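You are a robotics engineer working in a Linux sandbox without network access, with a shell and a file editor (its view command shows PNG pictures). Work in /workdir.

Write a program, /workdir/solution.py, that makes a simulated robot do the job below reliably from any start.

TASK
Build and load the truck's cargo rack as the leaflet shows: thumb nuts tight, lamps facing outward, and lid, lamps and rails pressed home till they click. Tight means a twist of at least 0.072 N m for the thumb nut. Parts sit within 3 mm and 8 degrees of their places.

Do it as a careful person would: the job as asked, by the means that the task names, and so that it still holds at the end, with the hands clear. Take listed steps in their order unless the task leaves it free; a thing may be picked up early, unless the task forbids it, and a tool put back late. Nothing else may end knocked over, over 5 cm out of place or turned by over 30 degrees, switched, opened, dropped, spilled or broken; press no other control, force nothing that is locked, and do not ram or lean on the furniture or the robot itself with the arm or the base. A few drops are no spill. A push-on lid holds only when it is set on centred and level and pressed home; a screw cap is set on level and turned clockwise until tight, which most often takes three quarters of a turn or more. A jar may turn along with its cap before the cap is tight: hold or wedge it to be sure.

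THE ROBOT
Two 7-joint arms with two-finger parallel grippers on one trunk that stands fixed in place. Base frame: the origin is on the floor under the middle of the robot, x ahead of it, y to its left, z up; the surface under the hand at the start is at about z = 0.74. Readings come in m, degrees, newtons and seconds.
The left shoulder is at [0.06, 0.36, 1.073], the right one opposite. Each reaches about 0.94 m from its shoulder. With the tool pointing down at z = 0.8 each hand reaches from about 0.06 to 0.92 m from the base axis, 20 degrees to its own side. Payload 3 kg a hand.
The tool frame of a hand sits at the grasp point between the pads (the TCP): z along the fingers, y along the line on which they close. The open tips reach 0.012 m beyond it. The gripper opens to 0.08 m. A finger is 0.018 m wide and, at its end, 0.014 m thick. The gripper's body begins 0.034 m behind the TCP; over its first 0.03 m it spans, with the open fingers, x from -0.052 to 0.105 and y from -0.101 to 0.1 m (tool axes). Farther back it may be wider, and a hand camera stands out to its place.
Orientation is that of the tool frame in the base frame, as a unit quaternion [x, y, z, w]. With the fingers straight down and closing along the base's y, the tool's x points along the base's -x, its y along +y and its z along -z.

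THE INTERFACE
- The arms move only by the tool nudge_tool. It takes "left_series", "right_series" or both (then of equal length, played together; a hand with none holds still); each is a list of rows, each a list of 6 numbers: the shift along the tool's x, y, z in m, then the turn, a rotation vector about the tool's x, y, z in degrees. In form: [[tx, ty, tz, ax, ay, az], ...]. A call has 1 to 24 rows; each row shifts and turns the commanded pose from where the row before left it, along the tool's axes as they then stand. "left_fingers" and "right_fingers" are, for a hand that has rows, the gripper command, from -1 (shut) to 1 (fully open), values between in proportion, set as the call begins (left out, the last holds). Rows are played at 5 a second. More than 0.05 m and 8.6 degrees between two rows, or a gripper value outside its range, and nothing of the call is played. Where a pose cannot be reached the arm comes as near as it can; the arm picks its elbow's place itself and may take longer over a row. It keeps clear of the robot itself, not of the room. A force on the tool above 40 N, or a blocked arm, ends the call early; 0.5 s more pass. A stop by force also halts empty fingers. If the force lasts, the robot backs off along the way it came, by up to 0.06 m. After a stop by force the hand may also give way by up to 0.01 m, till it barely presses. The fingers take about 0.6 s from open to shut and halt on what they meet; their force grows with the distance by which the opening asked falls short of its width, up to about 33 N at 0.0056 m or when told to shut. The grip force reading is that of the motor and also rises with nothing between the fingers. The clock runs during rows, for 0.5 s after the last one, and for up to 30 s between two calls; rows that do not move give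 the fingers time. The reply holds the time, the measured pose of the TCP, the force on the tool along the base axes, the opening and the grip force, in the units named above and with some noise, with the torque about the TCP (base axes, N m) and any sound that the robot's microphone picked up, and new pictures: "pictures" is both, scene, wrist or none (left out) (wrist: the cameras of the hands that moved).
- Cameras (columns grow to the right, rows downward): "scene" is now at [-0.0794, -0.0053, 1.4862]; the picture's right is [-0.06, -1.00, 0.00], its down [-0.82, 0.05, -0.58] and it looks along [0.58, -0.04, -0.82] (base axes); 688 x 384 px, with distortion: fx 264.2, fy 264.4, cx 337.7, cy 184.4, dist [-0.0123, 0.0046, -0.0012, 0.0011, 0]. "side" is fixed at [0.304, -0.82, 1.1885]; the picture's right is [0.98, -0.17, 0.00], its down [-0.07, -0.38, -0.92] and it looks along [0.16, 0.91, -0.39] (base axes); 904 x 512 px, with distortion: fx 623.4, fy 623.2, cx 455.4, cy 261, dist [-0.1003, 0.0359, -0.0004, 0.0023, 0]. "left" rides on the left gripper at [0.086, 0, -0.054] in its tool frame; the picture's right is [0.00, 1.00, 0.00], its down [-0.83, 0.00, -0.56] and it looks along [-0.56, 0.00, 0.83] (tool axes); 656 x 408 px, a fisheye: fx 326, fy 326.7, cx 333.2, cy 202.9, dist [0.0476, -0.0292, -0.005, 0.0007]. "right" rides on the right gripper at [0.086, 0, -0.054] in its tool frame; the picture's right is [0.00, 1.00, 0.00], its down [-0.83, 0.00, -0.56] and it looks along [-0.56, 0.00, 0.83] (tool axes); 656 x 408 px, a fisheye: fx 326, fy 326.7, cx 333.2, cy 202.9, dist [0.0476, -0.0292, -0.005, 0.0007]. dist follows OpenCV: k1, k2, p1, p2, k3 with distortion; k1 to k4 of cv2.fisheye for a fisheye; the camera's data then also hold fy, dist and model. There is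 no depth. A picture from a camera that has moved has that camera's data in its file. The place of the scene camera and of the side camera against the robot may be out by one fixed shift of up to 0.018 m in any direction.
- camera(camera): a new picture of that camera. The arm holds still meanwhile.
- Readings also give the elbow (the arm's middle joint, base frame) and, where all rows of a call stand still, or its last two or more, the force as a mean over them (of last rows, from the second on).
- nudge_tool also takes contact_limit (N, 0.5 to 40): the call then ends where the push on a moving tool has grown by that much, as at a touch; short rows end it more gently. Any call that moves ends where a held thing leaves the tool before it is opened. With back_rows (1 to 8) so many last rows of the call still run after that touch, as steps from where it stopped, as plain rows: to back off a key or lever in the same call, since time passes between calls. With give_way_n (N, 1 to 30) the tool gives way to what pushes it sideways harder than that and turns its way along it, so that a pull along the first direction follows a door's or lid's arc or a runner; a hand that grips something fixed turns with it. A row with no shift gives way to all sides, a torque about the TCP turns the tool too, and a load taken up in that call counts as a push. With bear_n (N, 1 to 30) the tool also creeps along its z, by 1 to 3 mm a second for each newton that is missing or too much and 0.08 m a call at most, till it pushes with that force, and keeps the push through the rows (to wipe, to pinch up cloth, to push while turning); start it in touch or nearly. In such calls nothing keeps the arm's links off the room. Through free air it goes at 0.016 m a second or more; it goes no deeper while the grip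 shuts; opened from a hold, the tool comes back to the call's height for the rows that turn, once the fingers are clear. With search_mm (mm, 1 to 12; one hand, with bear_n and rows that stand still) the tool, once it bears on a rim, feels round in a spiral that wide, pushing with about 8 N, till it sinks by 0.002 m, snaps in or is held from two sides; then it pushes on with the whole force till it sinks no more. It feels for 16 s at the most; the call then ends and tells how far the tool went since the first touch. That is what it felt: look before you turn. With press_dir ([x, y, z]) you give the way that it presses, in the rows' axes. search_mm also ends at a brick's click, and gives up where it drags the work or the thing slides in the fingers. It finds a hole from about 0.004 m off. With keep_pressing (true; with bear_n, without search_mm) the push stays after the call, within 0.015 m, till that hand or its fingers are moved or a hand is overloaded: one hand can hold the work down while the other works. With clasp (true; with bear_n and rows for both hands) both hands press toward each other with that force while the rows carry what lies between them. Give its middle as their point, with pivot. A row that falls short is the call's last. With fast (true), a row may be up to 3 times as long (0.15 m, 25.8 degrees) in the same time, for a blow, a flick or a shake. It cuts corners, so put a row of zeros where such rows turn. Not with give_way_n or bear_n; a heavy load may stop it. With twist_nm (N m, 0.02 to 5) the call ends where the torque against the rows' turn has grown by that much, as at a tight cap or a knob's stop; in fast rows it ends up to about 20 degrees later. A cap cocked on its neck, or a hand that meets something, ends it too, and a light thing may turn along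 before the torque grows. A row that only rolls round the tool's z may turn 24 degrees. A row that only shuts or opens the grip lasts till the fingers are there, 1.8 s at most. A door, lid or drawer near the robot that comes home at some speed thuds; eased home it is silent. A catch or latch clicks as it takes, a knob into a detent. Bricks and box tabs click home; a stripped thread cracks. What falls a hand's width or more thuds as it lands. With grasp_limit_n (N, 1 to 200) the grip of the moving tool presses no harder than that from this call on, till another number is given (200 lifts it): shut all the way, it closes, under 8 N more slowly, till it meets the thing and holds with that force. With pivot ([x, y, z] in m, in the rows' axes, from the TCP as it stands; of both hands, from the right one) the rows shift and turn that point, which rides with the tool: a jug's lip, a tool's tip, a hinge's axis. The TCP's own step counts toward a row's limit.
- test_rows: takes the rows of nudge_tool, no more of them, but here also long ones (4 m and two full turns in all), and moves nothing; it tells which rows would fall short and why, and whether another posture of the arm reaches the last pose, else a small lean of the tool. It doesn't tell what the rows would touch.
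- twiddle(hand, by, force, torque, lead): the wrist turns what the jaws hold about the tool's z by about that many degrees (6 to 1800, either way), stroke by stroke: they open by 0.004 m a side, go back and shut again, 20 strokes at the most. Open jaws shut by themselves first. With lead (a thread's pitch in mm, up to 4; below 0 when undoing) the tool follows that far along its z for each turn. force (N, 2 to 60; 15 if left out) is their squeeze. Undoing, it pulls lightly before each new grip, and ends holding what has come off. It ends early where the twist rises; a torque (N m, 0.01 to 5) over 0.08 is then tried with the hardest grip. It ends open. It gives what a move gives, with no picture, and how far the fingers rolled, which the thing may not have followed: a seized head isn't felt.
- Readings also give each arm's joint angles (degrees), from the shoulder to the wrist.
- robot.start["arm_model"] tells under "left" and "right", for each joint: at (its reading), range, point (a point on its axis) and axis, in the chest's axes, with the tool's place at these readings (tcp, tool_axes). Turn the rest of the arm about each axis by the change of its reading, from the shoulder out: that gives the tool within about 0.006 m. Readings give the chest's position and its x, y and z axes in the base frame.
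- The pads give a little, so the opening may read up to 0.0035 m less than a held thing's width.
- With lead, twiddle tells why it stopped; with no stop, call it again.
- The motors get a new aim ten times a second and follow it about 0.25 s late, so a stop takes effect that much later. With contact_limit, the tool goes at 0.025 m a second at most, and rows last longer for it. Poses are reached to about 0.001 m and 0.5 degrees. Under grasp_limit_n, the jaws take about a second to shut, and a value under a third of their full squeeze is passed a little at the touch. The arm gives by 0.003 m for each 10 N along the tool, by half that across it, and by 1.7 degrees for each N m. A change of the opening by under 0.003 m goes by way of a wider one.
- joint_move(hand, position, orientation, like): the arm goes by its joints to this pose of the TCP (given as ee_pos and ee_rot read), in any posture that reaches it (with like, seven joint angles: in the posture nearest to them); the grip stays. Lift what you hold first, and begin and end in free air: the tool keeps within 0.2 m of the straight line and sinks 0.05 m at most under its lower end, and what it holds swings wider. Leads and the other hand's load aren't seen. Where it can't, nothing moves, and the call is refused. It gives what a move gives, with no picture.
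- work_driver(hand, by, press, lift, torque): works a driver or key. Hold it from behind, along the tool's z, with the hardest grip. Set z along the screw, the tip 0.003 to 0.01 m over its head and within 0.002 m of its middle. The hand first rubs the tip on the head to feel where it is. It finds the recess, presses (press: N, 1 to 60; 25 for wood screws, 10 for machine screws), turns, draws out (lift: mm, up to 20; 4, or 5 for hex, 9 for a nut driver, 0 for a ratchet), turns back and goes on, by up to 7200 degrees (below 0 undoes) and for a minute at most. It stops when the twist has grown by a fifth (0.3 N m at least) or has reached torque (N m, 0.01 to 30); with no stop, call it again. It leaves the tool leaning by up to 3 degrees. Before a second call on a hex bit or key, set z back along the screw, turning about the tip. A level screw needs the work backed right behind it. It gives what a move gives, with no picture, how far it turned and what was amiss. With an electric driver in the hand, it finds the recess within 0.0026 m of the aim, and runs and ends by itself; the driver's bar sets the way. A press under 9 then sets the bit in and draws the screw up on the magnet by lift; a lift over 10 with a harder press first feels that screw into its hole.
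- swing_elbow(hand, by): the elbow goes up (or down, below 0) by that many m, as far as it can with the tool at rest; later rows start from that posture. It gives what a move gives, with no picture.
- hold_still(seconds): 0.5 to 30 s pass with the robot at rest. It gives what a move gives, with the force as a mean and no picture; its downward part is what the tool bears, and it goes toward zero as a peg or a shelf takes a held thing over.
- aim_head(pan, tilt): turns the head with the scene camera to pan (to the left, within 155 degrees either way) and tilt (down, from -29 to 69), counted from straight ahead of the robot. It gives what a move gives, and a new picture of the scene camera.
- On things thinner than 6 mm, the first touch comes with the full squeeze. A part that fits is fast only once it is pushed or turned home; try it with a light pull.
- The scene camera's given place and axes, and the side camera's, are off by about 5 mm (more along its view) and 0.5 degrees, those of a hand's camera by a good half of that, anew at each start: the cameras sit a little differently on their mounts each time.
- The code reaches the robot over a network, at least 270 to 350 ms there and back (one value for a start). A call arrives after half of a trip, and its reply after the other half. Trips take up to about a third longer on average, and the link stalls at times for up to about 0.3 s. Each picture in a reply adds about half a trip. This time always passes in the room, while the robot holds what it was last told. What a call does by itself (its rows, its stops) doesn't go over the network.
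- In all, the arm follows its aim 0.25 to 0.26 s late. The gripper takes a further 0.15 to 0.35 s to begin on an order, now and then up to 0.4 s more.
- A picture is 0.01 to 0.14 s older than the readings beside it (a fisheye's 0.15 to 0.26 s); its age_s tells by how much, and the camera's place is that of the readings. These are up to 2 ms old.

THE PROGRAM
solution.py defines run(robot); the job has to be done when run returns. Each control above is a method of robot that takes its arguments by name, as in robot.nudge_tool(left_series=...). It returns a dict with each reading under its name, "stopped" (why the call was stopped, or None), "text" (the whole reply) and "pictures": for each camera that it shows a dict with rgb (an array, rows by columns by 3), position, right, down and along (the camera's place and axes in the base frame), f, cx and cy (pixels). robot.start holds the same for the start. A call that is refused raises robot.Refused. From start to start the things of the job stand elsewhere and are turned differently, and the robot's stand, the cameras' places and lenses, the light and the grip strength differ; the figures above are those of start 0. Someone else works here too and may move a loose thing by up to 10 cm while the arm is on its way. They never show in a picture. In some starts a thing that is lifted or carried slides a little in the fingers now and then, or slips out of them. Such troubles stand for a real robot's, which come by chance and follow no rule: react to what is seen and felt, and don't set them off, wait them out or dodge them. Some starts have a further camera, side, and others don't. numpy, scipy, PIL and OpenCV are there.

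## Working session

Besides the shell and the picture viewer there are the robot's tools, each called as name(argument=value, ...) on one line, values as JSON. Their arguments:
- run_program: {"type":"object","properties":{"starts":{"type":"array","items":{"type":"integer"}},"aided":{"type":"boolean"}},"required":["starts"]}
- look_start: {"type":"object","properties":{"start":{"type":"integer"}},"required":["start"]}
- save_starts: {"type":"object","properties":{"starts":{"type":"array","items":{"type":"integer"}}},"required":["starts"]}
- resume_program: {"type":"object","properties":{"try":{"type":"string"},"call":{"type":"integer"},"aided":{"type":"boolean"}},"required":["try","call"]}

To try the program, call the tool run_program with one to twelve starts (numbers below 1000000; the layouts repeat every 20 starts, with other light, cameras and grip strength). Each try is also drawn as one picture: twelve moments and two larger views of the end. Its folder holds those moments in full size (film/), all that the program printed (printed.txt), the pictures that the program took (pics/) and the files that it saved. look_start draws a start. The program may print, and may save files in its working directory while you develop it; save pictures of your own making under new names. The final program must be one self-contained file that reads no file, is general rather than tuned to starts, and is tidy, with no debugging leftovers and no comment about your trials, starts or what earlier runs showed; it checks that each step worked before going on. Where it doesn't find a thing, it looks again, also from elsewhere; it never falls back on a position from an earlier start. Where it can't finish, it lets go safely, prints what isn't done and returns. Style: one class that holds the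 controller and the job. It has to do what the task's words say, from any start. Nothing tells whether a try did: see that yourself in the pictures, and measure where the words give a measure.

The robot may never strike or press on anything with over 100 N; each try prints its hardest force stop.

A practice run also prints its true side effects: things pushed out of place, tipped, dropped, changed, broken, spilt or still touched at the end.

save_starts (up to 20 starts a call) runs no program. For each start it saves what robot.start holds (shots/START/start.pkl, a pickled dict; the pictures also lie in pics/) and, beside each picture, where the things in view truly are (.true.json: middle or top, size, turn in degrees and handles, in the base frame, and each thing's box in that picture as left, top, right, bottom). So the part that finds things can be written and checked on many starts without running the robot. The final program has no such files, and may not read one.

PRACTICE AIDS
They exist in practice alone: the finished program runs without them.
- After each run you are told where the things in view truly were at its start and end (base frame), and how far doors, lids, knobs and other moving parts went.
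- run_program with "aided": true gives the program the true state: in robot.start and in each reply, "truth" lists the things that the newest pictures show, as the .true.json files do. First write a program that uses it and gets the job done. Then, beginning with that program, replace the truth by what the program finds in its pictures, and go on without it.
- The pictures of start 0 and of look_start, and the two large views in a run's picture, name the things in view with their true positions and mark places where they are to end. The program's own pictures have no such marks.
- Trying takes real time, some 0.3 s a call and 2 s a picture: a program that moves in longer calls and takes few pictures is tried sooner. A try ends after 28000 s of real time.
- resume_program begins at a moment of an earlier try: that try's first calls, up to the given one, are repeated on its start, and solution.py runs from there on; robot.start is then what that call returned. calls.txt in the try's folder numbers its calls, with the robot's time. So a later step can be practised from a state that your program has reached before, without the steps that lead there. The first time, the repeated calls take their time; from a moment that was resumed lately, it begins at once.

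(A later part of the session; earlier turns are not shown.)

```bash
cd /workdir/dev; cat mk.sh; cat p1.py
```

```text
#!/bin/bash
# mk.sh [devfile]: build solution.py; with a dev file, add the logging wrapper; without, strip the notes
cd /workdir/dev
if [ -n "$1" ]; then cat p1.py p2.py p3.py p4.py p5.py wrap.py which.py $1 > ../solution.py; else cat p1.py p2.py p3.py p4.py p5.py | grep -v '^ *note(' > ../solution.py; fi
python3 -m py_compile ../solution.py && wc -l ../solution.py
"""Builds and loads the model truck's cargo rack.

Every thing has a small solid model. The models are matched against the pictures of the hand
cameras to find the things, to measure how a part sits in the fingers, and to check the result.
Poses are 4 x 4 matrices in metres; the models are written in millimetres.
"""
from itertools import product
from types import SimpleNamespace as Bag

import cv2
import numpy as np
from numpy.linalg import inv, norm
from scipy import ndimage
from scipy.spatial.transform import Rotation

MM = 0.001
DEG = np.pi / 180


# ---------------------------------------------------------------- poses

def frame(at=(0, 0, 0), yaw=0.0, pitch=0.0, roll=0.0):
    pose = np.eye(4)
    pose[:3, :3] = Rotation.from_euler('ZYX', [yaw, pitch, roll], degrees=True).as_matrix()
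    pose[:3, 3] = at
    return pose


def apply(pose, points):
    return np.asarray(points) @ pose[:3, :3].T + pose[:3, 3]


def twist(six):
    pose = frame(six[:3])
    pose[:3, :3] = Rotation.from_rotvec(six[3:]).as_matrix()
    return pose


def untwist(pose):
    return np.r_[pose[:3, 3], Rotation.from_matrix(pose[:3, :3]).as_rotvec()]


def unit(v):
    return v / (norm(v, axis=-1, keepdims=True) + 1e-12)


def heading(pose):
    return np.arctan2(pose[1, 0], pose[0, 0]) / DEG


def tilt(pose):
    return np.arctan2(norm(pose[2, :2]), pose[2, 2]) / DEG


def raised(pose, by):
    return frame((0, 0, by)) @ pose


def spread(shift, turn):
    """How far a pose may be off along and about its own axes, from mm and degrees."""
    return np.r_[np.ones(3) * shift * MM, np.ones(3) * turn * DEG] + 1e-7


# ---------------------------------------------------------------- solid models

# Colours as multiples of the table's colour, for a face that looks up.
PAINTS = dict(
    wood=(1, 1, 1), grey=(0.55, 0.67, 0.93), black=(0.35, 0.39, 0.48), steel=(1.0, 1.15, 1.4),
    white=(1.45, 1.66, 2.08), tan=(1.27, 1.32, 1.36), orange=(1.45, 0.92, 0.52), brass=(0.97, 0.85, 0.4),
    yellow=(1.15, 1.1, 0.35), lens=(1.4, 1.36, 0.88), red=(1.0, 0.36, 0.41), green=(0.39, 0.76, 0.56),
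    blue=(0.35, 0.57, 1.22), teal=(0.3, 0.72, 0.9), gloom=(0.13, 0.42, 0.56), finger=(1.25, 1.5, 1.9),
    rubber=(0.42, 0.48, 0.58), gleam=(1.9, 1.85, 0.95), beech=(1.18, 1.1, 0.95))
COLOURS = np.array(list(PAINTS.values()), np.float32)
BLACK, BRASS = (list(PAINTS).index(paint) for paint in ('black', 'brass'))


def rect(w, d, z, r=0.0):
    corners = np.array([[1, 1], [-1, 1], [-1, -1], [1, -1]]) * [w / 2 - r, d / 2 - r]
    arc = np.linspace(0, 90, 4) * DEG if r else np.zeros(1)
    return np.array([[x + r * np.cos(a + k * np.pi / 2), y + r * np.sin(a + k * np.pi / 2), z]
                     for k, (x, y) in enumerate(corners) for a in arc])


def disc(d, z, n=16):
    a = np.arange(n) * 2 * np.pi / n
    r = d / (1 + np.cos(np.pi / n))
    return np.c_[r * np.cos(a), r * np.sin(a), np.full(n, z)]


def loft(paint, rings, at=(0, 0, 0), lining=None, **turn):
    """A solid through a stack of rings: its triangles, and its edges with the normals beside them.
    The lining is the paint between the last two rings."""
    v = apply(frame(at, **turn), np.array(rings, float)) * MM
    w = np.roll(v, -1, 1)
    n = v.shape[1]
    sides = unit(np.cross(w[:-1] - v[:-1] + w[1:] - v[1:], v[1:] - v[:-1] + w[1:] - w[:-1]))
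    ends = unit(np.cross(v[[0, -1]], w[[0, -1]]).sum(1)) * [[-1], [1]]
    faces = np.concatenate([np.tile(ends[0], (1, n, 1)), sides, np.tile(ends[1], (1, n, 1))])
    edges = np.concatenate([np.stack([v, w, faces[:-1], faces[1:]], 2).reshape(-1, 4, 3),
                            np.stack([v[:-1], v[1:], np.roll(sides, 1, 1), sides], 2).reshape(-1, 4, 3)])
    low, high = (np.tile(v[k].mean(0), (n, 1)) for k in (0, -1))
    tris = np.concatenate([np.stack([v[:-1], w[:-1], w[1:]], 2).reshape(-1, 3, 3),
                           np.stack([v[:-1], w[1:], v[1:]], 2).reshape(-1, 3, 3),
                           np.stack([low, w[0], v[0]], 1), np.stack([high, v[-1], w[-1]], 1)])
    bands = ([paint] * (len(v) - 2) + [lining or paint]) * 2 + [paint, lining or paint]
    return Bag(edges=edges, tris=tris, paint=np.repeat([list(PAINTS).index(name) for name in bands], n))


def block(paint, w, d, z0, z1, at=(0, 0, 0), r=0.0):
    return loft(paint, [rect(w, d, z0, r), rect(w, d, z1, r)], at)


def casket(paint, w, d, z0, z1, r, bevel):
    return loft(paint, [rect(w - 2 * inset, d - 2 * inset, z, r - inset / 2)
                        for inset, z in ((bevel, z0), (0, z0 + bevel), (0, z1 - bevel), (bevel, z1))])


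def lathe(paint, profile, at=(0, 0, 0), **turn):
    return loft(paint, [disc(d, z) for d, z in profile], at, **turn)


def plate(paint, profile, thick, at=(0, 0, 0), **turn):
    """A profile in x and z, as thick as given along y."""
    return loft(paint, [[(x, z, y) for x, z in profile] for y in (-thick / 2, thick / 2)], at, roll=90, **turn)


def pocket(paint, size, height, wall, at):
    """A socket with a lead-in: round for one measure, else oblong."""
    shape = disc if len(size) == 1 else rect
    return loft(paint, [shape(*(s - 2 * inset for s in size), z) for inset, z in
                        ((0, 0), (0, height), (wall - 1, height), (wall, height - 1.5), (wall, 0))], at)


def placed(solid, pose):
    return Bag(edges=solid.edges @ pose[:3, :3].T + np.outer([1, 1, 0, 0], pose[:3, 3]),
               tris=apply(pose, solid.tris), paint=solid.paint)


def join(*solids):
    model = Bag(**{k: np.concatenate([getattr(s, k) for s in solids]) for k in ('edges', 'tris', 'paint')})
    model.normals = unit(np.cross(model.tris[:, 1] - model.tris[:, 0], model.tris[:, 2] - model.tris[:, 0]))
    model.crease = (model.edges[:, 2] * model.edges[:, 3]).sum(1) < 0.75
    model.corners = np.unique(model.tris.reshape(-1, 3), axis=0)
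    model.middle = (model.corners.min(0) + model.corners.max(0)) / 2
    model.radius = norm(model.corners - model.middle, axis=1).max()
    return model


def skin(model):
    """Points all over a model, one to two square millimetres."""
    a, b, c = model.tris.transpose(1, 0, 2) / MM
    chance = np.random.default_rng(0)
    faces = np.repeat(model.tris, chance.poisson(norm(np.cross(b - a, c - a), axis=1) / 4), 0)
    return np.einsum('ni,nij->nj', chance.dirichlet((1, 1, 1), len(faces)), faces)


TOP = 14
STUDS = [(-50, 33), (22, 33)]
CAN_PLACES = dict(blue=(-96, 38), green=(-96, 0), red=(-96, -38))
BOX_PLACE, CHEST_PLACE, BOTTLE_PLACE, EXTINGUISHER_PLACE = (-32, -31), (70, 28), (30, -33), (72, -33)
LAMP_PLACES = [(110, y) for y in (51, 17, -17, -51)]
RAIL_PLACES = [(-6, 70), (-6, -70)]

DECK = join(
    block('grey', 244, 156, 8, TOP, r=9), block('grey', 100, 60, 0, 8),
    *[pocket('grey', (40.9, 22.8), 10, 2.3, (*at, TOP)) for at in CAN_PLACES.values()],
    pocket('grey', (59.4, 39.2), 5.6, 2.3, (*BOX_PLACE, TOP)),
    pocket('grey', (27.2, 49.3), 5.7, 2.4, (*CHEST_PLACE, TOP)),
    pocket('grey', (31.5,), 8, 2.6, (*BOTTLE_PLACE, TOP)),
    pocket('grey', (19.6,), 11.4, 2.6, (*EXTINGUISHER_PLACE, TOP)),
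    *[pocket('grey', (12.6, 12.6), 9.5, 2.7, (*at, TOP)) for at in LAMP_PLACES],
    *[pocket('grey', (12,), 9.5, 2.9, (x + end, y, TOP)) for x, y in RAIL_PLACES for end in (-75, 75)],
    *[lathe('grey', [(11.8, 0), (11.8, 8)], (*at, TOP)) for at in STUDS],
    *[lathe('steel', [(4.9, 8), (4.9, 30), (3.4, 31)], (*at, TOP)) for at in STUDS])
LADDER = join(block('orange', 104.2, 30.1, 0, 5, r=6),
              *[lathe('black', [(6.3, 4), (6.3, 5.05)], (x, 0, 0)) for x in (-36, 36)])
NUT = join(lathe('brass', [(13, 0), (13, 5.7), (21.8, 5.7), (21.8, 16)]), lathe('black', [(5.6, 15), (5.6, 16.05)]))
CANS = {paint: join(
    plate(paint, [(-17.1, 0), (17.1, 0), (17.1, 35.4), (8.4, 39.6), (-17.1, 39.6)], 16.6),
    *[plate(paint, [(-14.5, 39.6), (7, 39.6), (3.8, 46), (-13.1, 46)], 1.8, (0, y, 0)) for y in (-5, 0, 5)],
    lathe('black', [(6.9, 0), (6.9, 3.6)], (12.7, 0, 38.3), pitch=38)) for paint in CAN_PLACES}
BOX = join(loft('teal', [rect(53.6, 33.6, 0, 3.4), rect(53.6, 33.6, 30.2, 3.4),
                         rect(49, 29, 30.2, 1.7), rect(49, 29, 2, 1.7)], lining='gloom'),
           *[block('white', 1.6, 15, 19.5, 22, (x, 0, 0)) for x in (-27.2, 27.2)])
LID = join(casket('white', 56, 36.2, 7.4, 15, 2.5, 0.7), block('white', 42, 24, 0, 7.4))
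CHEST = join(casket('tan', 21.8, 43.6, 0, 21.7, 1.6, 0.8), block('black', 1.4, 16.4, 24.8, 26.2),
             *[block('black', 1.4, 1.4, 21.7, 24.8, (0, y, 0)) for y in (-7.5, 7.5)])
BOTTLE = join(lathe('yellow', [(23, 0), (25.2, 1), (25.2, 31.7), (22, 37), (15.9, 39), (15.9, 47.2),
                               (12.9, 47.2), (12.9, 39)]))
EXTINGUISHER = join(
    lathe('red', [(13.8, 0), (13.8, 15.7)]), lathe('white', [(13.8, 15.7), (13.8, 27)]),
    lathe('red', [(13.8, 27), (13.8, 33.8), (5.3, 40)]), lathe('steel', [(4.6, 40), (4.6, 44.5)]),
    block('black', 9.8, 2.8, 44.5, 46.1, (-1, 0, 0)))
LAMP = join(
    lathe('black', [(12.4, -7), (20.4, -3.7), (20.4, 5.1)], (0, 0, 23.8), pitch=90),
    lathe('steel', [(20.6, 5.1), (20.6, 6.6)], (0, 0, 23.8), pitch=90),
    lathe('lens', [(17.5, 6.6), (17.5, 6.8)], (0, 0, 23.8), pitch=90),
    block('black', 5.7, 5.7, 0, 9), block('black', 9.5, 9.5, 9, 14))
RAIL = join(
    loft('black', [rect(157, 4.5, 27.5), rect(157.4, 6, 28.7), rect(157.4, 6, 35.3), rect(155, 3.5, 36.7)]),
    block('black', 150, 4.4, 15.3, 18.5), *[block('black', 4.2, 4.4, 18.5, 27.5, (x, 0, 0)) for x in (-25, 25)],
    *[lathe('black', [(5.5, 0), (5.5, 9.8), (6.9, 9.8), (6.9, 27.5)], (x, 0, 0)) for x in (-75, 75)])
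LADDER_HOLDER = join(*[block('beech', 8, 96, 0, 10, (x, 0, 0)) for x in (-22, 22)], block('beech', 36, 12, 0, 4))
RAIL_HOLDER = join(block('beech', 168, 62, 0, 5),
                   *[pocket('beech', (12.6,), 9.8, 2.9, (x, y, 5)) for x, y in product((-75, 75), (-22, 22))])
LAMP_HOLDER = join(block('beech', 87, 81, 0, 5),
                   *[pocket('beech', (12.8, 12.8), 9.5, 2.7, (x, y, 5)) for x, y in product((-28, 28), (-25, 25))])

MOUNT = frame((0.086, 0, -0.054)) @ frame(pitch=-34.21) @ frame(yaw=90)


def hand_models(width):
    """The pads, and the rest of what a hand's own camera sees of it, in the tool frame."""
    y = width / MM / 2
    pads, rest = [], [block('finger', 46, 200, -90, -34)]
    for turn in (90, -90):
        for solids, paint, span in ((pads, 'rubber', (0, 9.6)), (rest, 'finger', (9.6, 14))):
            solids.append(loft(paint, [rect(17.6, 17, y + k, 2) - [1.8, 0, 0] for k in span], pitch=90, yaw=turn))
        rest.append(plate('finger', [(y + 14, -34), (y + 27, -34), (y + 26, -24), (y + 14, -7), (y + 7.6, -7)],
                          18, yaw=turn))
    return join(*pads), join(*rest)
```

```bash
cd /workdir/dev; cat p2.py p3.py
```

```text
# ---------------------------------------------------------------- pictures

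def features(colour):
    """Two measures of hue that shadows leave alone, and the brightness."""
    log = np.log(np.maximum(colour, 0.03))
    return np.stack([log[..., 0] - log[..., 1], log[..., 2] - log[..., 1], log.mean(-1)], -1)


def unlike(seen, expected):
    """From 0 for the same features to 1 for quite different ones."""
    off = (seen - expected) ** 2
    slack = 0.06 + 0.22 * norm(expected[..., :2], axis=-1)
    far = (off[..., 0] + off[..., 1]) / slack ** 2 + off[..., 2] / 0.25 ** 2
    return far / (far + 3)


def table_colour(rgb, hand):
    """The colour that the table has, or would have, at each pixel."""
    small = rgb[::4, ::4]
    hue = features(small)
    wooden = (abs(hue[..., 0] - 0.19) < 0.16) & (abs(hue[..., 1] + 0.3) < 0.2) & (hue[..., 2] > 3.7)
    if wooden.mean() > 0.03:
        hand.wood = np.median(small[wooden], 0)
    hue = features(small / hand.wood)
    wooden = ((norm(hue[..., :2], axis=-1) < 0.08) & (abs(hue[..., 2]) < 0.7)).astype(np.float32)
    light, weight = (cv2.GaussianBlur(a, (0, 0), 9) for a in (wooden * hue[..., 2], wooden))
    return np.exp(cv2.resize(light / (weight + 0.02), rgb.shape[1::-1]))[..., None] * hand.wood


def view_of(reply, hand):
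    """A hand camera's picture in multiples of the table's colour, with the tool's pose."""
    picture = reply['pictures'][hand.name]
    tool = frame(reply[hand.name + '_ee_pos'])
    axes = np.array([picture[k] for k in ('right', 'down', 'along')]).T
    tool[:3, :3] = Rotation.from_matrix(axes).as_matrix() @ MOUNT[:3, :3].T
    rgb = cv2.GaussianBlur(picture['rgb'].astype(np.float32) + 4, (0, 0), 0.7)
    return Bag(hand=hand, tool=tool, image=rgb / table_colour(rgb, hand), dist=picture['dist'],
               focal=np.array([picture['f'], picture['fy']]), centre=np.array([picture['cx'], picture['cy']]),
               shadow=1 - 0.45 * np.exp(-((tool[2, 3] - 0.78) / 0.13) ** 2),
               fingers=[Bag(kind=None, model=model, pose=np.eye(4), hand=hand)
                        for model in hand_models(reply[hand.name + '_gripper_width'])])


def eye_pose(view):
    return view.tool @ view.hand.camera.pose


def seen_pose(view, thing):
    """A thing's pose in the camera's frame. The pose of a held thing counts from the tool."""
    return inv(view.hand.camera.pose if thing.hand is view.hand else eye_pose(view)) @ thing.pose


def pixels(view, points):
    r = np.hypot(points[..., 0], points[..., 1]) + 1e-12
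    t = np.arctan2(r, points[..., 2])
    bend = np.polyval([*view.dist[::-1], 1], t * t)
    return points[..., :2] * (t * bend / r)[..., None] * view.focal + view.centre


def in_picture(view, uv, rim=4):
    rows, columns = view.image.shape[:2]
    return ((uv > rim) & (uv < [columns - rim, rows - rim])).all(-1) & (norm(uv - view.centre, axis=-1) < 330)


def sample(image, uv):
    uv = uv.astype(np.float32)
    return cv2.remap(image, uv[..., 0], uv[..., 1], cv2.INTER_LINEAR, borderMode=cv2.BORDER_REPLICATE)


def cast(model, eye, rays):
    """The first face that each unit ray from the eye meets, and how far off (infinite for none)."""
    face, depth = np.zeros(len(rays), int), np.full(len(rays), np.inf)
    front = np.flatnonzero(((eye - model.tris[:, 0]) * model.normals).sum(1) > 1e-6)
    tris = model.tris[front] - eye
    corners = unit(tris)
    middle = unit(corners.sum(1))
    cone = (corners * middle[:, None]).sum(2).min(1) - 1e-6
    t, r = np.nonzero(middle.astype(np.float32) @ rays.T.astype(np.float32) > cone[:, None].astype(np.float32))
    weights = np.einsum('nij,ni->nj', inv(tris)[t], rays[r])
    inside = weights.min(1) > -1e-9
    t, r, far = t[inside], r[inside], 1 / weights[inside].sum(1)
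    order = np.argsort(-far)
    face[r[order]], depth[r[order]] = front[t[order]], far[order]
    return face, depth


def trace(view, things, rays, behind=None):
    """The colour and the distance of what each ray of the camera should meet. Brass may gleam."""
    colour, depth = np.ones((len(rays), 3), np.float32), np.full(len(rays), np.inf)
    if behind:
        colour, depth = behind[0].copy(), behind[1].copy()
    up = eye_pose(view)[2, :3]
    for thing in things:
        pose, model = seen_pose(view, thing), thing.model
        middle = apply(pose, model.middle)
        near = np.flatnonzero((rays @ middle) ** 2 > middle @ middle - model.radius ** 2)
        if len(near):
            face, far = cast(model, inv(pose)[:3, 3], rays[near] @ pose[:3, :3])
            first = far < depth[near]
            face, near = face[first], near[first]
            shade = 0.72 + 0.28 * np.maximum(model.normals[face] @ (up @ pose[:3, :3]), -0.3)
            if thing.kind and (thing.hand or thing.place is not None):
                shade[model.paint[face] != BLACK] *= view.shadow
            shiny = model.paint[face] == BRASS
            if shiny.any():
                light = sample(view.image, pixels(view, rays[None, near[shiny]]))[0].mean(1) / COLOURS[BRASS].mean()
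                shade[shiny] = np.clip(light, shade[shiny], 2.3)
            colour[near], depth[near] = COLOURS[model.paint[face]] * shade[:, None], far[first]
    return colour, depth


def outline(model, eye, step):
    """Points along a model's contours and creases, and the directions of these lines."""
    a, b, left, right = model.edges.transpose(1, 0, 2)
    front = [((eye - a) * normal).sum(1) > 0 for normal in (left, right)]
    use = np.flatnonzero((front[0] != front[1]) | (front[0] & model.crease))
    along = unit(a - b)[use]
    run = np.cumsum(norm(a - b, axis=1)[use])
    marks = np.arange(step / 2, run[-1], max(step, run[-1] / 1500))
    k = np.searchsorted(run, marks)
    return b[use][k] + along[k] * (run[k] - marks)[:, None], along[k]


def find_edges(image, uv, normal, change, reach):
    """How far along each normal the expected change of colour lies, and how strong it is."""
    s = np.arange(-reach - 1.5, reach + 1.51, 0.5)
    line = (sample(image, uv[:, None] + s[None, :, None] * normal[:, None]) * unit(change)[:, None]).sum(2)
    slope = line[:, 2:] - line[:, :-2]
    s, before, here, after = s[2:-2], slope[:, :-2], slope[:, 1:-1], slope[:, 2:]
    merit = np.where((here >= before) & (here > after), here, 0) * np.exp(-(s / reach) ** 2)
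    k = np.arange(len(uv)), merit.argmax(1)
    fine = np.clip(0.25 * (before[k] - after[k]) / (before[k] - 2 * here[k] + after[k] - 1e-9), -0.25, 0.25)
    return s[k[1]] + fine, np.where(merit[k] > 0, here[k], 0)


def match(view, thing, scene, reach):
    """Compares a thing's edges with a picture: their shifts, and how poses would change them."""
    pose = seen_pose(view, thing)
    pixel = 1 / view.focal[0]
    points, along = outline(thing.model, inv(pose)[:3, 3], 2.5 * pixel * norm(apply(pose, thing.model.middle)))
    seen = apply(pose, points)
    across = np.cross(unit(seen), along @ pose[:3, :3].T)
    keep = in_picture(view, pixels(view, seen)) & (norm(across, axis=1) > 0.25)
    points, seen, across = points[keep], seen[keep], unit(across[keep])
    rays = np.concatenate([unit(unit(seen) + k * pixel * across) for k in (-0.8, 0, 0.8)])
    others = [t for t in [*view.fingers, *scene] if t is not thing]
    colour, depth = trace(view, [thing, *others], rays)
    colour, depth = colour.reshape(3, -1, 3), depth.reshape(3, -1)
    change = colour[2] - colour[0]
    keep = (depth[1] > norm(seen, axis=1) - 0.8 * MM) & (norm(change, axis=1) > 0.1)
    if keep.sum() < 4:
        return None
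    points, seen, across, change = points[keep], seen[keep], across[keep], change[keep]
    uv = pixels(view, seen)
    motion = np.stack([pixels(view, seen + 1e-5 * axis) - uv for axis in np.eye(3)], 1) / 1e-5
    tangent = np.einsum('ni,nij->nj', np.cross(across, unit(seen)), motion)
    normal = unit(tangent[:, ::-1] * [1, -1])
    normal *= np.sign(np.einsum('ni,nij,nj->n', across, motion, normal))[:, None]
    shift, strength = find_edges(view.image, uv, normal, change, reach)
    slope = np.einsum('nij,nj->ni', motion, normal)
    own = slope @ pose[:3, :3]
    contrast = norm(change, axis=1)
    worth = np.minimum(contrast / 0.5, 1)
    found = np.minimum(strength / (0.04 + 0.12 * contrast), 1) ** 2 / (1 + (shift / (0.4 * reach)) ** 2)
    return Bag(shift=shift, worth=worth, weight=worth * found,
               by_thing=np.c_[own, np.cross(points, own)], by_camera=-np.c_[slope, np.cross(seen, slope)])


def fit(pairs, free, scene, reaches):
    """Moves the free things and cameras, each within its spread, till the edges of all pairs
    (view, thing) agree with the pictures. Returns the share of the edges that were found."""
    starts = [item.pose for item, _ in free]
    stiff = 1 / np.concatenate([limits for _, limits in free]) ** 2
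    for reach in reaches:
        matrix = np.diag(stiff)
        pull = -stiff * np.concatenate([untwist(inv(s) @ item.pose) for s, (item, _) in zip(starts, free)])
        found, sought = 0, 1e-6
        for view, thing in pairs:
            m = match(view, thing, scene, reach)
            if m:
                slopes = np.hstack([m.by_thing * (item is thing) + m.by_camera * (item is view.hand.camera)
                                    for item, _ in free])
                matrix += slopes.T @ (slopes * m.weight[:, None])
                pull += slopes.T @ (m.weight * m.shift)
                found, sought = found + m.weight.sum(), sought + m.worth.sum()
        for (item, _), step in zip(free, np.linalg.solve(matrix, pull).reshape(-1, 6)):
            item.pose = item.pose @ twist(step)
    return found / sought


# ---------------------------------------------------------------- finding things

CELL = 0.003
TABLE = np.moveaxis(np.mgrid[0.2:0.93:CELL, -0.54:0.6:CELL, 0:1][..., 0], 0, -1)


def cells_of(points):
    index = np.rint((points - TABLE[0, 0])[:, :2] / CELL).astype(int)
    return tuple(np.clip(index, 0, np.array(TABLE.shape[:2]) - 1).T)


def among(things):
    """The cells that lie well inside the outline round these things, and so are sure to be on the table."""
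    points = np.concatenate([apply(thing.pose, thing.model.corners) for thing in things])
    hull = cv2.convexHull(np.stack(cells_of(points)[::-1], 1).astype(np.int32))
    return ndimage.binary_erosion(cv2.fillConvexPoly(np.zeros(TABLE.shape[:2], np.uint8), hull, 1), iterations=7)


def new_thing(kind, pose):
    """A part in a hand has that hand; one that is mounted has its step and its place on the deck."""
    return Bag(kind=kind, model=kind.model, pose=pose, score=0, hand=None, step=None, place=None,
               examined=False, doubtful=False, steady=True, rolled=0)


def middle_of(thing):
    return apply(thing.pose, thing.model.middle)


def best_first(things):
    return sorted(things, key=lambda thing: -thing.score)


def best_views(views, thing, count):
    """The nearest views that show a thing well inside the picture and clear of the fingers."""
    def distance(view):
        middle = apply(seen_pose(view, thing), thing.model.middle)
        uv = pixels(view, middle)
        plain = in_picture(view, uv, 25) and (uv[1] < 265 or abs(uv[0] - view.centre[0]) < 80)
        return norm(middle) + (0 if plain else 1)
    return [view for view in sorted(views, key=distance)[:count] if distance(view) < 1]


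def patch(view, thing, scene, room=1.0):
    """What a picture shows round a thing, and what the rest of the scene would show there."""
    middle = apply(seen_pose(view, thing), thing.model.middle)
    half = (room * thing.model.radius + 5 * MM) / norm(middle)
    marks = np.linspace(-half, half, int(np.clip(2 * half * view.focal[0], 16, 40 + 500 * thing.model.radius)))
    right = unit(np.cross([0, 1, 0], middle))
    rays = unit(unit(middle) + marks[:, None] * right + marks[:, None, None] * np.cross(unit(middle), right))
    uv = pixels(view, rays)
    blur = max(0.6, 0.9 / ((marks[1] - marks[0]) * view.focal[0]))
    rest = trace(view, [t for t in [*view.fingers, *scene] if t is not thing], rays.reshape(-1, 3))
    seen = features(sample(view.image, uv))

    def misfit(colour):
        return unlike(seen, features(cv2.GaussianBlur(colour.reshape(rays.shape), (0, 0), blur)))

    return Bag(view=view, rays=rays, rest=rest, misfit=misfit, without=misfit(rest[0]), valid=in_picture(view, uv))


def merit(patches, thing):
    """How much better the pictures are explained with a thing than without it, up to 1."""
    gain, stake = 0, 1e-6
    for p in patches:
        colour, depth = trace(p.view, [thing], p.rays.reshape(-1, 3), p.rest)
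        near = cv2.dilate((depth < p.rest[1]).reshape(p.valid.shape).astype(np.uint8), np.ones((7, 7))) * p.valid
        with_it = p.misfit(colour)
        gain += ((p.without - with_it) * near).sum()
        stake += ((np.maximum(p.without, with_it) + 0.05) * near).sum()
    return gain / stake


def over_table(view, cells, steep=0.6):
    """Which cells over the table a picture shows, their rays, their distances and their features."""
    eye = eye_pose(view)
    seen = apply(inv(eye), cells)
    far, uv = norm(seen, axis=-1), pixels(view, seen)
    shown = in_picture(view, uv) & (eye[2, 3] - cells[..., 2] > steep * far)
    column, row = np.rint(uv[shown]).astype(int).T
    return shown, unit(seen[shown]), far[shown], features(view.image[row, column])


def evidence(views, scene, paints, cells):
    """For each cell, how much better one of the paints explains the pictures than the scene does."""
    total, count = np.zeros((2, *cells.shape[:2]), np.float32)
    wanted = features(0.95 * np.array([[PAINTS[paint]] for paint in paints]))
    for view in views:
        shown, rays, far, seen = over_table(view, cells)
        colour, depth = trace(view, [*view.fingers, *scene], rays)
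        free = depth > far - 5 * MM
        off = unlike(seen, wanted).min(0)
        total[shown] += (unlike(seen, features(colour)) - off) * (1 - off) * free
        count[shown] += free
    return total / (count + 0.3)


def peaks(field, length, width):
    """Cells and headings where an oblong of that size stands out from all four of its sides, best first."""
    radius = np.hypot(length, width) / 2
    marks = np.arange(-int(radius / CELL) - 5, int(radius / CELL) + 6) * CELL
    yaws = np.arange(0, 180, min(30, 6 * MM / radius / DEG))
    scores = []
    for yaw in yaws * DEG:
        u = marks[:, None] * np.cos(yaw) + marks * np.sin(yaw)
        v = marks * np.cos(yaw) - marks[:, None] * np.sin(yaw)
        within = abs(u) < length / 2, abs(v) < width / 2
        shapes = [within[0] & within[1]]
        shapes += [within[1] & (abs(s * u - length / 2 - 9 * MM) < 4 * MM) for s in (-1, 1)]
        shapes += [within[0] & (abs(s * v - width / 2 - 9 * MM) < 4 * MM) for s in (-1, 1)]
        inside, *sides = (cv2.filter2D(field, -1, (k / k.sum()).astype(np.float32)) for k in shapes)
        scores.append(np.minimum(2 * inside, inside - np.max(sides, 0)))
    score, turn = np.max(scores, 0), np.argmax(scores, 0)
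    cells = zip(*np.nonzero((score == ndimage.maximum_filter(score, 9)) & (score > 0.03)))
    return [(cell, yaws[turn[cell]]) for cell in sorted(cells, key=lambda cell: -score[cell])]


def settle(thing, starts, views, scene, limits, reach):
    """Fits a thing from several poses and keeps the best. Returns how well it agrees, up to 1."""
    thing.pose = starts[0]
    if not views:
        return 0
    middles = [apply(seen_pose(views[0], t), t.model.middle) for t in [thing, *scene]]
    scene = [t for t, middle in zip(scene, middles[1:])
             if norm(middle - middles[0]) < t.model.radius + thing.model.radius + 0.05]
    patches = [patch(view, thing, scene) for view in views]
    for reaches, keep in (((reach, reach, 0.6 * reach), 3), ((0.6 * reach, 3, 2, 2), 1)):
        results = []
        for start in starts:
            thing.pose = start
            share = fit([(view, thing) for view in views], [(thing, limits)], scene, reaches)
            results.append(((share + merit(patches, thing)) / 2, thing.pose))
        scores, starts = zip(*sorted(results, key=lambda result: -result[0])[:keep])
    thing.pose = starts[0]
    return scores[0]


def discover(kind, tries, views, scene, ground, rest, limits):
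    """Things of a kind that rest on the ground in that way and that the scene doesn't hold yet, best first."""
    size = np.ptp(apply(rest, kind.model.corners), axis=0)
    turns = np.arange(0, 360 if tilt(rest) else kind.period or 1, 45 if kind.model.radius < 0.04 else 180)
    found = []
    field = evidence(views, scene, kind.paints, ground + [0, 0, 0.7 * size[2]])
    for cell, yaw in [peak for peak in peaks(field, *size[:2]) if np.isfinite(ground[peak[0]][2])][:tries]:
        starts = [frame(ground[cell], yaw + turn) @ rest for turn in turns]
        thing = new_thing(kind, starts[0])
        seen = best_views(views, thing, 4)
        thing.score = settle(thing, starts, seen, scene + found, limits, 6 + 40 * kind.model.radius)
        thing.score *= min(len(seen) / 2, 1)
        if thing.score > 0.2:
            found.append(thing)
    return best_first(found)


def sunk(model, pose, ground):
    """How deep a model would be in the ground."""
    corners = apply(pose, model.corners)
    return np.nan_to_num(ground[cells_of(corners)][:, 2] - corners[:, 2]).max()


def fillings(model, volume, corner):
    """Poses, any way up, in which a model best fills the likely cells of a volume; best first."""
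    points = skin(model)
    turns = Rotation.random(3000, 0).as_matrix()
    offsets = (points[::len(points) // 120] - model.middle) @ turns.transpose(0, 2, 1) / CELL
    blurred = ndimage.gaussian_filter(volume, np.median(np.ptp(points, axis=0)) / 4 / CELL)
    centres = np.tile(np.unravel_index(blurred.argmax(), volume.shape), (len(turns), 1)).astype(float)
    for step in (3, 2, 2, 1, 1, 0.5):
        trials = centres + step * np.r_[np.zeros((1, 3)), np.eye(3), -np.eye(3)][:, None]
        filled = ndimage.map_coordinates(volume, (trials[:, :, None] + offsets).T, order=1).mean(0)
        order = np.argsort(-filled.max(1))[:max(len(turns) // 2, 400)]
        centres, turns, offsets = trials[filled.argmax(1)[order], order], turns[order], offsets[order]
    return [twist(np.r_[corner + centre * CELL, Rotation.from_matrix(turn).as_rotvec()]) @ frame(-model.middle)
            for centre, turn in zip(centres, turns)]


def tumbled(kind, point, views, scene, ground):
    """The likeliest pose of a part that leans on other things near a point, found by a narrowing random search."""
    model, half = kind.model, 16 + int(kind.model.radius / CELL)
    corner = np.r_[point[:2] - half * CELL, np.nanmin(ground[..., 2]) - 2 * CELL]
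    cells = corner + np.moveaxis(np.mgrid[:2 * half, :2 * half, :24], 0, -1) * CELL
    volume = evidence(views, scene, kind.paints, cells.reshape(2 * half, -1, 3)).ravel()
    volume[ground[cells_of(cells.reshape(-1, 3))][:, 2] > cells[..., 2].ravel() + CELL / 2] = -0.3
    poses = fillings(model, volume.reshape(cells.shape[:3]), corner)
    thing, middle, chance = new_thing(kind, poses[0]), frame(skin(model).mean(0)), np.random.default_rng(0)
    patches = [patch(view, thing, scene, 1.4) for view in views]

    def fittest(poses):
        fitness = []
        for thing.pose in poses:
            fitness.append(merit(patches, thing) - 30 * max(sunk(model, thing.pose, ground), 0))
        return [poses[k] for k in np.argsort(fitness)[:-21:-1]]

    def varied(pose, steps):
        return [pose @ middle @ twist(step) @ inv(middle) for step in steps]

    poses = fittest(poses)
    for turn in (15, 10, 6):
        poses = fittest(sum((varied(pose, chance.normal(size=(10, 6)) * spread(2, turn)) for pose in poses), poses))
    settle(thing, poses, views, scene, spread(4, 12), 7)
    flips = np.pad(Rotation.create_group('O').as_rotvec(), ((0, 0), (3, 0)))
    thing.score = settle(thing, varied(thing.pose, flips), views, scene, spread(4, 12), 7)
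    return thing


def table_top(views, table):
    """The cells of the table, with no height where they lie off it; which are bare; and points on the leaflets."""
    cells = TABLE + [0, 0, table]
    white, wood, count = np.zeros((3, *TABLE.shape[:2]))
    for view in views:
        shown, rays, far, hue = over_table(view, cells, 0.5)
        free = trace(view, view.fingers, rays)[1] > far
        white[shown] += free & (hue[:, 1] - hue[:, 0] > 0.15) & (hue[:, 2] > -0.05)
        wood[shown] += free & (norm(hue[:, :2], axis=1) < 0.12)
        count[shown] += free
    bare = ndimage.binary_opening(wood > 0.6 * count, iterations=2)
    near = ndimage.binary_fill_holes(ndimage.maximum_filter(bare, 37))
    cells[~ndimage.minimum_filter(near, 35), 2] = np.nan
    return cells, bare, leaflets(white > 0.7 * count, wood > 0.6 * count, table)


def leaflets(white, wood, table):
    """Points on the leaflets, which lean back from a line where white meets the wood."""
    foot = (np.roll(white, -2, 0) & np.roll(wood, 2, 0)).astype(np.uint8)
    lines = cv2.HoughLinesP(foot, 1, DEG, 30, minLineLength=int(0.15 / CELL), maxLineGap=int(0.06 / CELL))
    points = [np.zeros((0, 3))]
    for line in [] if lines is None else lines[:, 0]:
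        a, b = sorted((TABLE[line[1], line[0]], TABLE[line[3], line[2]]), key=lambda end: end[1])
        along = unit(b - a)
        if along[1] > 0.6:
            slope = np.cross(along, [0, 0, 0.5]) + [0, 0, 0.87]
            s, t = np.meshgrid(np.arange(-0.01, norm(b - a) + 0.015, 0.01), np.arange(0, 0.33, 0.01))
            points.append(a + [0, 0, table] + s.reshape(-1, 1) * along + t.reshape(-1, 1) * slope)
    return np.unique(np.round(np.concatenate(points) / 0.006), axis=0) * 0.006
```

```bash
cd /workdir/dev; cat p4.py
```

```text
# ---------------------------------------------------------------- the parts and their places

DOWN = frame(pitch=180)
ALL_ROUND = range(0, 180, 30)
ON_END, ON_BACK, ON_LEFT, ON_RIGHT, ON_TOP = (90, 0), (-90, 0), (0, -90), (0, 90), (180, 0)


def holds(width, at, yaws=(0,), cost=0.0, rock=0):
    """Ways to hold a part: the middle of the pads in its frame, closing along its y turned by a yaw.
    With rock, the fingers tip the part in its holder by that much about its x as they shut."""
    return [Bag(pose=frame(np.array(at) * MM, yaw + half) @ DOWN, width=width * MM, cost=cost, rock=rock)
            for yaw in yaws for half in (0, 180)]


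def resting(model, pose):
    """The pose in which a model, turned like that, rests on the origin."""
    corners = apply(pose, model.corners)
    low, high = corners.min(0), corners.max(0)
    return frame(-np.r_[(low + high)[:2] / 2, low[2]]) @ pose


def kind(name, model, paints, period, ways=(), entry=0, fallen=(), levels=(0,), click=False, rolls=False):
    """period: the turn that leaves it the same (0: any); entry: how far it goes into its place;
    fallen: the pitches and rolls at which it may lie; levels: how high over the table it may stand."""
    return Bag(name=name, model=model, paints=paints.split(), period=period, holds=ways, entry=entry * MM, click=click,
               rests=[resting(model, frame(pitch=pitch, roll=roll)) for pitch, roll in ((0, 0), *fallen)],
               levels=np.array(levels) * MM, rolls=rolls)


PLATFORM = kind('deck', DECK, 'grey', 360)
HOLDERS = {name: kind(name + ' holder', model, 'beech', 180) for name, model in
           (('sand ladder', LADDER_HOLDER), ('rail', RAIL_HOLDER), ('lamp', LAMP_HOLDER))}
KINDS = {k.name: k for k in [
    kind('sand ladder', LADDER, 'orange', 180, holds(30, (0, 0, 4.5)), 23, levels=(10, 0)),
    kind('thumb nut', NUT, 'brass gleam', 0, holds(21.8, (0, 0, 12), ALL_ROUND), 13, [(52, 0), ON_END, ON_TOP],
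         rolls=True),
    *[kind(paint + ' can', model, paint, 360, holds(16.6, (-2, 0, 35)) + holds(34.2, (0, 0, 33), [90], 1), 10,
           [ON_END, ON_BACK, ON_LEFT, ON_RIGHT]) for paint, model in CANS.items()],
    kind('cool box', BOX, 'teal gloom', 180, holds(33.3, (0, 0, 21)) + holds(56, (0, 0, 21), [90], 8), 6.3,
         [ON_END, ON_RIGHT, ON_TOP]),
    kind('lid', LID, 'white', 180, holds(36.2, (0, 0, 15.5)) + holds(56, (0, 0, 15.5), [90], 4), 6,
         [ON_END, ON_TOP], click=True),
    kind('gas bottle', BOTTLE, 'yellow', 0, holds(25.2, (0, 0, 26), ALL_ROUND), 9, [ON_END, ON_TOP], rolls=True),
    kind('extinguisher', EXTINGUISHER, 'red white', 360, holds(13.8, (0, 0, 27), ALL_ROUND), 11.4, [ON_END],
         rolls=True),
    kind('rail', RAIL, 'black', 180, [way for x, rock in product(range(-54, 55, 18), (0, -5, 5))
                                      for way in holds(6, (x, 0, 36), cost=abs(x) / 7 + abs(rock), rock=rock)],
         9.5, [ON_RIGHT], (5,), click=True),
    kind('lamp', LAMP, 'black lens', 360, holds(13.8, (0, 0, 24), [90]) + holds(20.4, (0, 0, 24), cost=6), 9.5,
         [ON_END, ON_BACK, (0, -72), (0, 72)], (0, 6), click=True),
    kind('tool chest', CHEST, 'tan', 180, holds(21.8, (0, 0, 17), [90]) + holds(44, (0, 0, 17.5), cost=1), 5.7,
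         [ON_END, ON_RIGHT, (156, 0)])]}

# The leaflet's steps: what goes where on the deck (x, y, height over the table).
STEPS = [(KINDS[name], frame(np.array(at) * MM)) for name, at in [
    *[('sand ladder', (-14, 33, z)) for z in (22, 27)],
    *[('thumb nut', (*at, 32)) for at in STUDS],
    *[(paint + ' can', (*at, TOP)) for paint, at in CAN_PLACES.items()],
    ('cool box', (*BOX_PLACE, TOP)),
    ('lid', (*BOX_PLACE, TOP + 24.3)),
    ('tool chest', (*CHEST_PLACE, TOP)),
    ('extinguisher', (*EXTINGUISHER_PLACE, TOP)),
    ('gas bottle', (*BOTTLE_PLACE, TOP)),
    *[('lamp', (*at, TOP)) for at in LAMP_PLACES],
    *[('rail', (*at, TOP)) for at in RAIL_PLACES]]]


def over_deck(deck, points):
    return (abs(apply(inv(deck.pose), points)[..., :2]) < DECK.corners[:, :2].max(0)).all(-1)


def turned(part, axis, onto):
    """A part's pose after the least turn about its middle that brings one direction onto another."""
    middle, turn = middle_of(part), np.cross(axis, onto)
    return frame(middle) @ twist(np.r_[0, 0, 0, unit(turn) * np.arcsin(norm(turn))]) @ frame(-middle) @ part.pose


def bed(part, table):
    """Lays a part exactly in the way of resting on the table or in its holder that it is close to, if any."""
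    if part.kind.rolls and tilt(part.pose) > 25:
        part.pose = part.pose @ frame(yaw=np.arctan2(-part.pose[2, 1], -part.pose[2, 0]) / DEG)
    for rest in part.kind.rests:
        up = part.pose[:3, :3] @ rest[2, :3]
        if up[2] > np.cos(8 * DEG):
            pose = turned(part, up, [0, 0, 1])
            gaps = table + np.r_[0, part.kind.levels] - apply(pose, part.model.corners)[:, 2].min()
            if abs(gaps).min() < 3 * MM:
                part.pose = raised(pose, gaps[abs(gaps).argmin()])
                return True
    return False


def is_at(part, goal):
    """Whether a part sits in that place, or loosely on it."""
    off = inv(goal) @ part.pose
    period = part.kind.period
    askew = period and abs((heading(off) + period / 2) % period - period / 2) > 15
    return norm(off[:2, 3]) < 3 * MM and abs(off[2, 3] - 3 * MM) < 6 * MM and tilt(off) < 10 and not askew


# ---------------------------------------------------------------- room for the hand

CLASH = 60                  # the effort of a pose in which the hand touches something
TABLE_GAP = 0.8 * MM        # how near the fingertips go to the table
MEETING = np.array([0.41, 0, 0.97])     # where one hand passes a part to the other


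def surface(thing):
    """Points on a thing as seen from above."""
    corners = apply(thing.pose, thing.model.corners)
    low, high = corners.min(0), corners.max(0)
    eye = (low + high) / 2 + [0, 0, 3]
    grid = np.mgrid[low[0]:high[0]:4 * MM, low[1]:high[1]:4 * MM, low[2]:low[2] + 1].reshape(3, -1).T
    rays = unit(grid - eye)
    depth = cast(thing.model, apply(inv(thing.pose), eye), rays @ thing.pose[:3, :3])[1]
    met = np.isfinite(depth)
    return np.r_[corners, eye + rays[met] * depth[met, None]]


PALM = np.array([[(-32, -101, -100), (32, 101, -34)], [(-52, -22, -90), (0, 22, -48)],
                 [(0, -22, -95), (106, 22, -44)], [(-55, -55, -330), (55, 55, -100)]]) * MM


def hand_boxes(width, opening):
    """Boxes round the hand as it opens from a width, as lowest and highest corners in the tool frame."""
    near, far = width / MM / 2 + 1, opening / MM / 2
    fingers = []
    for thick, low, high in ((15, -7, 12), (19, -14, -7), (23, -21, -14), (27, -34, -21)):
        fingers += [[(-9, near, low), (9, far + thick, high)], [(-9, -far - thick, low), (9, -near, high)]]
    return np.r_[PALM, np.array(fingers) * MM]


def clearance(tool, boxes, points):
    local = apply(inv(tool), points)
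    local = local[(abs(local[:, :2]) < 0.13).all(1) & (local[:, 2] < 0.04), None]
    gaps = np.maximum(np.maximum(boxes[:, 0] - local, local - boxes[:, 1]), 0)
    return np.sqrt((gaps ** 2).sum(2).min(initial=0.02 ** 2))


def lowest(tool, boxes):
    return tool[..., 2, 3] + (boxes * tool[..., 2, None, None, :3]).min(-2).sum(-1).min(-1)


def crowding(gap):
    """The effort that comes with so small a gap."""
    return max(0, 10 - gap / MM) ** 2 / 10 + CLASH * (gap < 0.3 * MM)


def grips(part, table, leans):
    """Poses of the tool in a part's frame that hold it fit for mounting: upright or leaning, deep or by the tips."""
    own = surface(part)
    for hold, lean in product(part.kind.holds, leans):
        up = (part.pose @ hold.pose)[2, :3]
        deep = part.pose @ hold.pose @ frame(pitch=np.arctan2(-up[0], -up[2]) / DEG + lean) @ frame((0, 0, -4 * MM))
        least = max(min(abs(lean) / 7, 3) * MM, table + TABLE_GAP - lowest(deep, hand_boxes(0, hold.width)))
        for more in (0, 3, 6) if abs(up[1]) < 0.5 else ():
            lift = least + more * MM
            tool = raised(deep, lift)
            local = apply(inv(tool), own)
            caught = local[abs(local[:, 0]) < 9 * MM, 2].min(initial=1) < 8 * MM
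            if caught and lift < (9 if more else 14) * MM and clearance(tool, PALM, own) > 3 * MM:
                pose = inv(part.pose) @ tool
                yield Bag(pose=pose, onset=frame(roll=hold.rock) @ pose, width=hold.width,
                          opening=hold.width + 10 * MM, cost=hold.cost + abs(lean) / 5 + more)


def pinches(part, table):
    """Poses of the tool in a part's frame that get hold of it anywhere, across one of its axes that is about level."""
    own = skin(part.model)
    axes = np.unique(np.round([(0, 0, 1), (0, 0, -1), *(hold.pose[:3, 1] for hold in part.kind.holds)], 6), axis=0)
    for axis, lean in product(axes @ part.pose[:3, :3].T, (0, -15, 15, 30, 45)):
        if abs(axis[2]) > (0.1 if part.steady else 0.65):
            continue
        base = frame(middle_of(part), np.arctan2(-axis[0], axis[1]) / DEG) @ DOWN @ frame(pitch=lean)
        points, squared = (apply(inv(base) @ pose, own) / MM for pose in (part.pose, turned(part, axis, base[:3, 1])))
        for x in np.linspace(points[:, 0].min() + 3, points[:, 0].max() - 3, 7):
            under = abs(squared[:, 0] - x) < 10
            top = squared[under, 2].min(initial=99)
            room = (lowest(base @ frame((x * MM, 0, 0)), hand_boxes(0, 0)) - table - TABLE_GAP) / -base[2, 2] / MM
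            for z in {min(top + depth - 12, room) for depth in (20, 14, 9, 5)}:
                caught = squared[under & (squared[:, 2] < z + 12)] - [x, 0, z]
                on_pads = caught[(abs(caught[:, 0]) < 7) & (abs(caught[:, 2] - 2) < 8), 1]
                low, high = caught[:, 1].min(initial=99), caught[:, 1].max(initial=-99)
                touch = min((on_pads < low + 0.7).sum(), (on_pads > high - 0.7).sum())
                if touch >= 4 and high - low < 60:
                    tool = base @ frame(np.array([x, (low + high) / 2, z]) * MM)
                    span = 2 * abs(points[under & (points[:, 2] < z + 12), 1] - (low + high) / 2).max(initial=0)
                    if clearance(tool, PALM, apply(part.pose, own[::9])) > 3 * MM:
                        pose = inv(part.pose) @ tool
                        yield Bag(pose=pose, onset=pose, width=(high - low) * MM,
                                  opening=min(span + (10 if part.steady else 15), 80) * MM,
                                  cost=abs(lean) / 5 + abs(x) * MM / part.model.radius * 4 + 15 * abs(axis[2])
                                  + 12 / touch ** 0.5 + max(0, top - z))


BOX_EDGES = np.array([np.roll(point, k) for point in product(np.linspace(0, 1, 16), (0, 1), (0, 1)) for k in range(3)])


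def hands_apart(relative, first, second):
    """The gap between two hands in their grips, with the second in that pose relative to the first."""
    boxes = [hand_boxes(grip.width - 2 * MM, grip.opening) for grip in (first, second)]
    edges = [(b[:, :1] + BOX_EDGES * np.diff(b, axis=1)).reshape(-1, 3) for b in boxes]
    gap = clearance(relative, boxes[1], edges[0])
    return gap and min(gap, clearance(inv(relative), boxes[0], edges[1]))


def bearing(tool):
    """A tool's heading once it is swung upright the shortest way."""
    return np.arctan2(-tool[..., 1, 0] - tool[..., 0, 1], tool[..., 1, 1] - tool[..., 0, 0]) / DEG


OFFERS = {side: np.array([frame(yaw=yaw * side) @ DOWN for yaw in range(-135, 46, 15)]) for side in (1, -1)}


def meeting(giver, relative):
    """The pose, if any, in which a hand holds out a part so that the other can get into that pose relative to it.
    Both lean toward the middle alike."""
    lean = frame(roll=tilt(relative) / 2 * giver.side)
    tools = lean.T @ OFFERS[giver.side]
    others = tools @ relative
    askew = norm(others[:, :3, 2] + lean[:3, 2], axis=1) / 0.35
    wound = [abs((bearing(poses) * side + 230) % 360 - 180) / 100 for poses, side in
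             ((tools, giver.side), (others, -giver.side))]
    awkward = np.max([askew, *wound], 0)
    k = awkward.argmin()
    return frame(MEETING - others[k, :3, 3] / 2) @ tools[k] if awkward[k] < 1 else None


def easy_yaw(hand, wrist):
    """The tool's heading at which the wrist is in the middle of its range."""
    return np.arctan2(wrist[1] - hand.shoulder[1], wrist[0] - hand.shoulder[0]) / DEG - 45 * hand.side


def tool_yaw(hand, tool):
    """The tool's heading, counted the way round that the wrist can turn, and the wrist's room to its stops."""
    middle = easy_yaw(hand, tool[:3, 3] - 0.21 * tool[:3, 2])
    off = (bearing(tool) - middle + 180) % 360 - 180
    return middle + off, 164 - abs(off)


def swivel(hand, tool, elbow):
    """How far the elbow has wandered to the side of the way from the shoulder to the wrist."""
    return abs(unit(np.cross([0, 0, 1], tool[:3, 3] - 0.21 * tool[:3, 2] - hand.shoulder)) @ (elbow - hand.shoulder))


def stretch(hand, tool):
    """How far the wrist is from the shoulder."""
    out = tool[:3, 3] - 0.21 * tool[:3, 2] - hand.shoulder
    level = out * [1, 1, 0]
    return norm(out - 0.088 * unit(level - (level @ tool[:3, 2]) * tool[:3, 2]))


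# ---------------------------------------------------------------- rows

STILL = [[0.0] * 6]
ROW_UNITS = np.array([1, 1, 1, DEG, DEG, DEG])


def between(hand, start, goal, marks):
    """Poses along a straight way, with the wrist turning the way round that it can."""
    a, b = (tool_yaw(hand, pose)[0] for pose in (start, goal))
    lean = frame(yaw=-a)[:3, :3] @ start[:3, :3]
    change = Rotation.from_matrix(lean.T @ frame(yaw=-b)[:3, :3] @ goal[:3, :3]).as_rotvec()
    poses = [frame(start[:3, 3] + (goal[:3, 3] - start[:3, 3]) * s, a + (b - a) * s) for s in marks]
    for pose, s in zip(poses, marks):
        pose[:3, :3] = pose[:3, :3] @ lean @ Rotation.from_rotvec(change * s).as_matrix()
    return poses


def rows_of(poses):
    return [(untwist(inv(a) @ b) / ROW_UNITS).tolist() for a, b in zip(poses, poses[1:])]


def eased(hand, start, goal, count=2):
    """Rows for a straight way that begins and ends gently."""
    steps = np.array(rows_of(between(hand, start, goal, np.linspace(0, 1, 11))))
    way, turn = norm(steps[:, :3], axis=1).sum(), norm(steps[:, 3:], axis=1).sum()
    count = int(np.clip(max(2.5 + way / 0.04, 2.5 + turn / 13, count), 2, 22))
    return rows_of(between(hand, start, goal, (1 - np.cos(np.linspace(0, np.pi, count + 1))) / 2))


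def roll(by, step):
    """Rows that turn the tool about its z, clockwise as seen from behind it."""
    count = int(abs(by) / step + 0.999) or 1
    return [[0, 0, 0, 0, 0, float(by / count)]] * count
```

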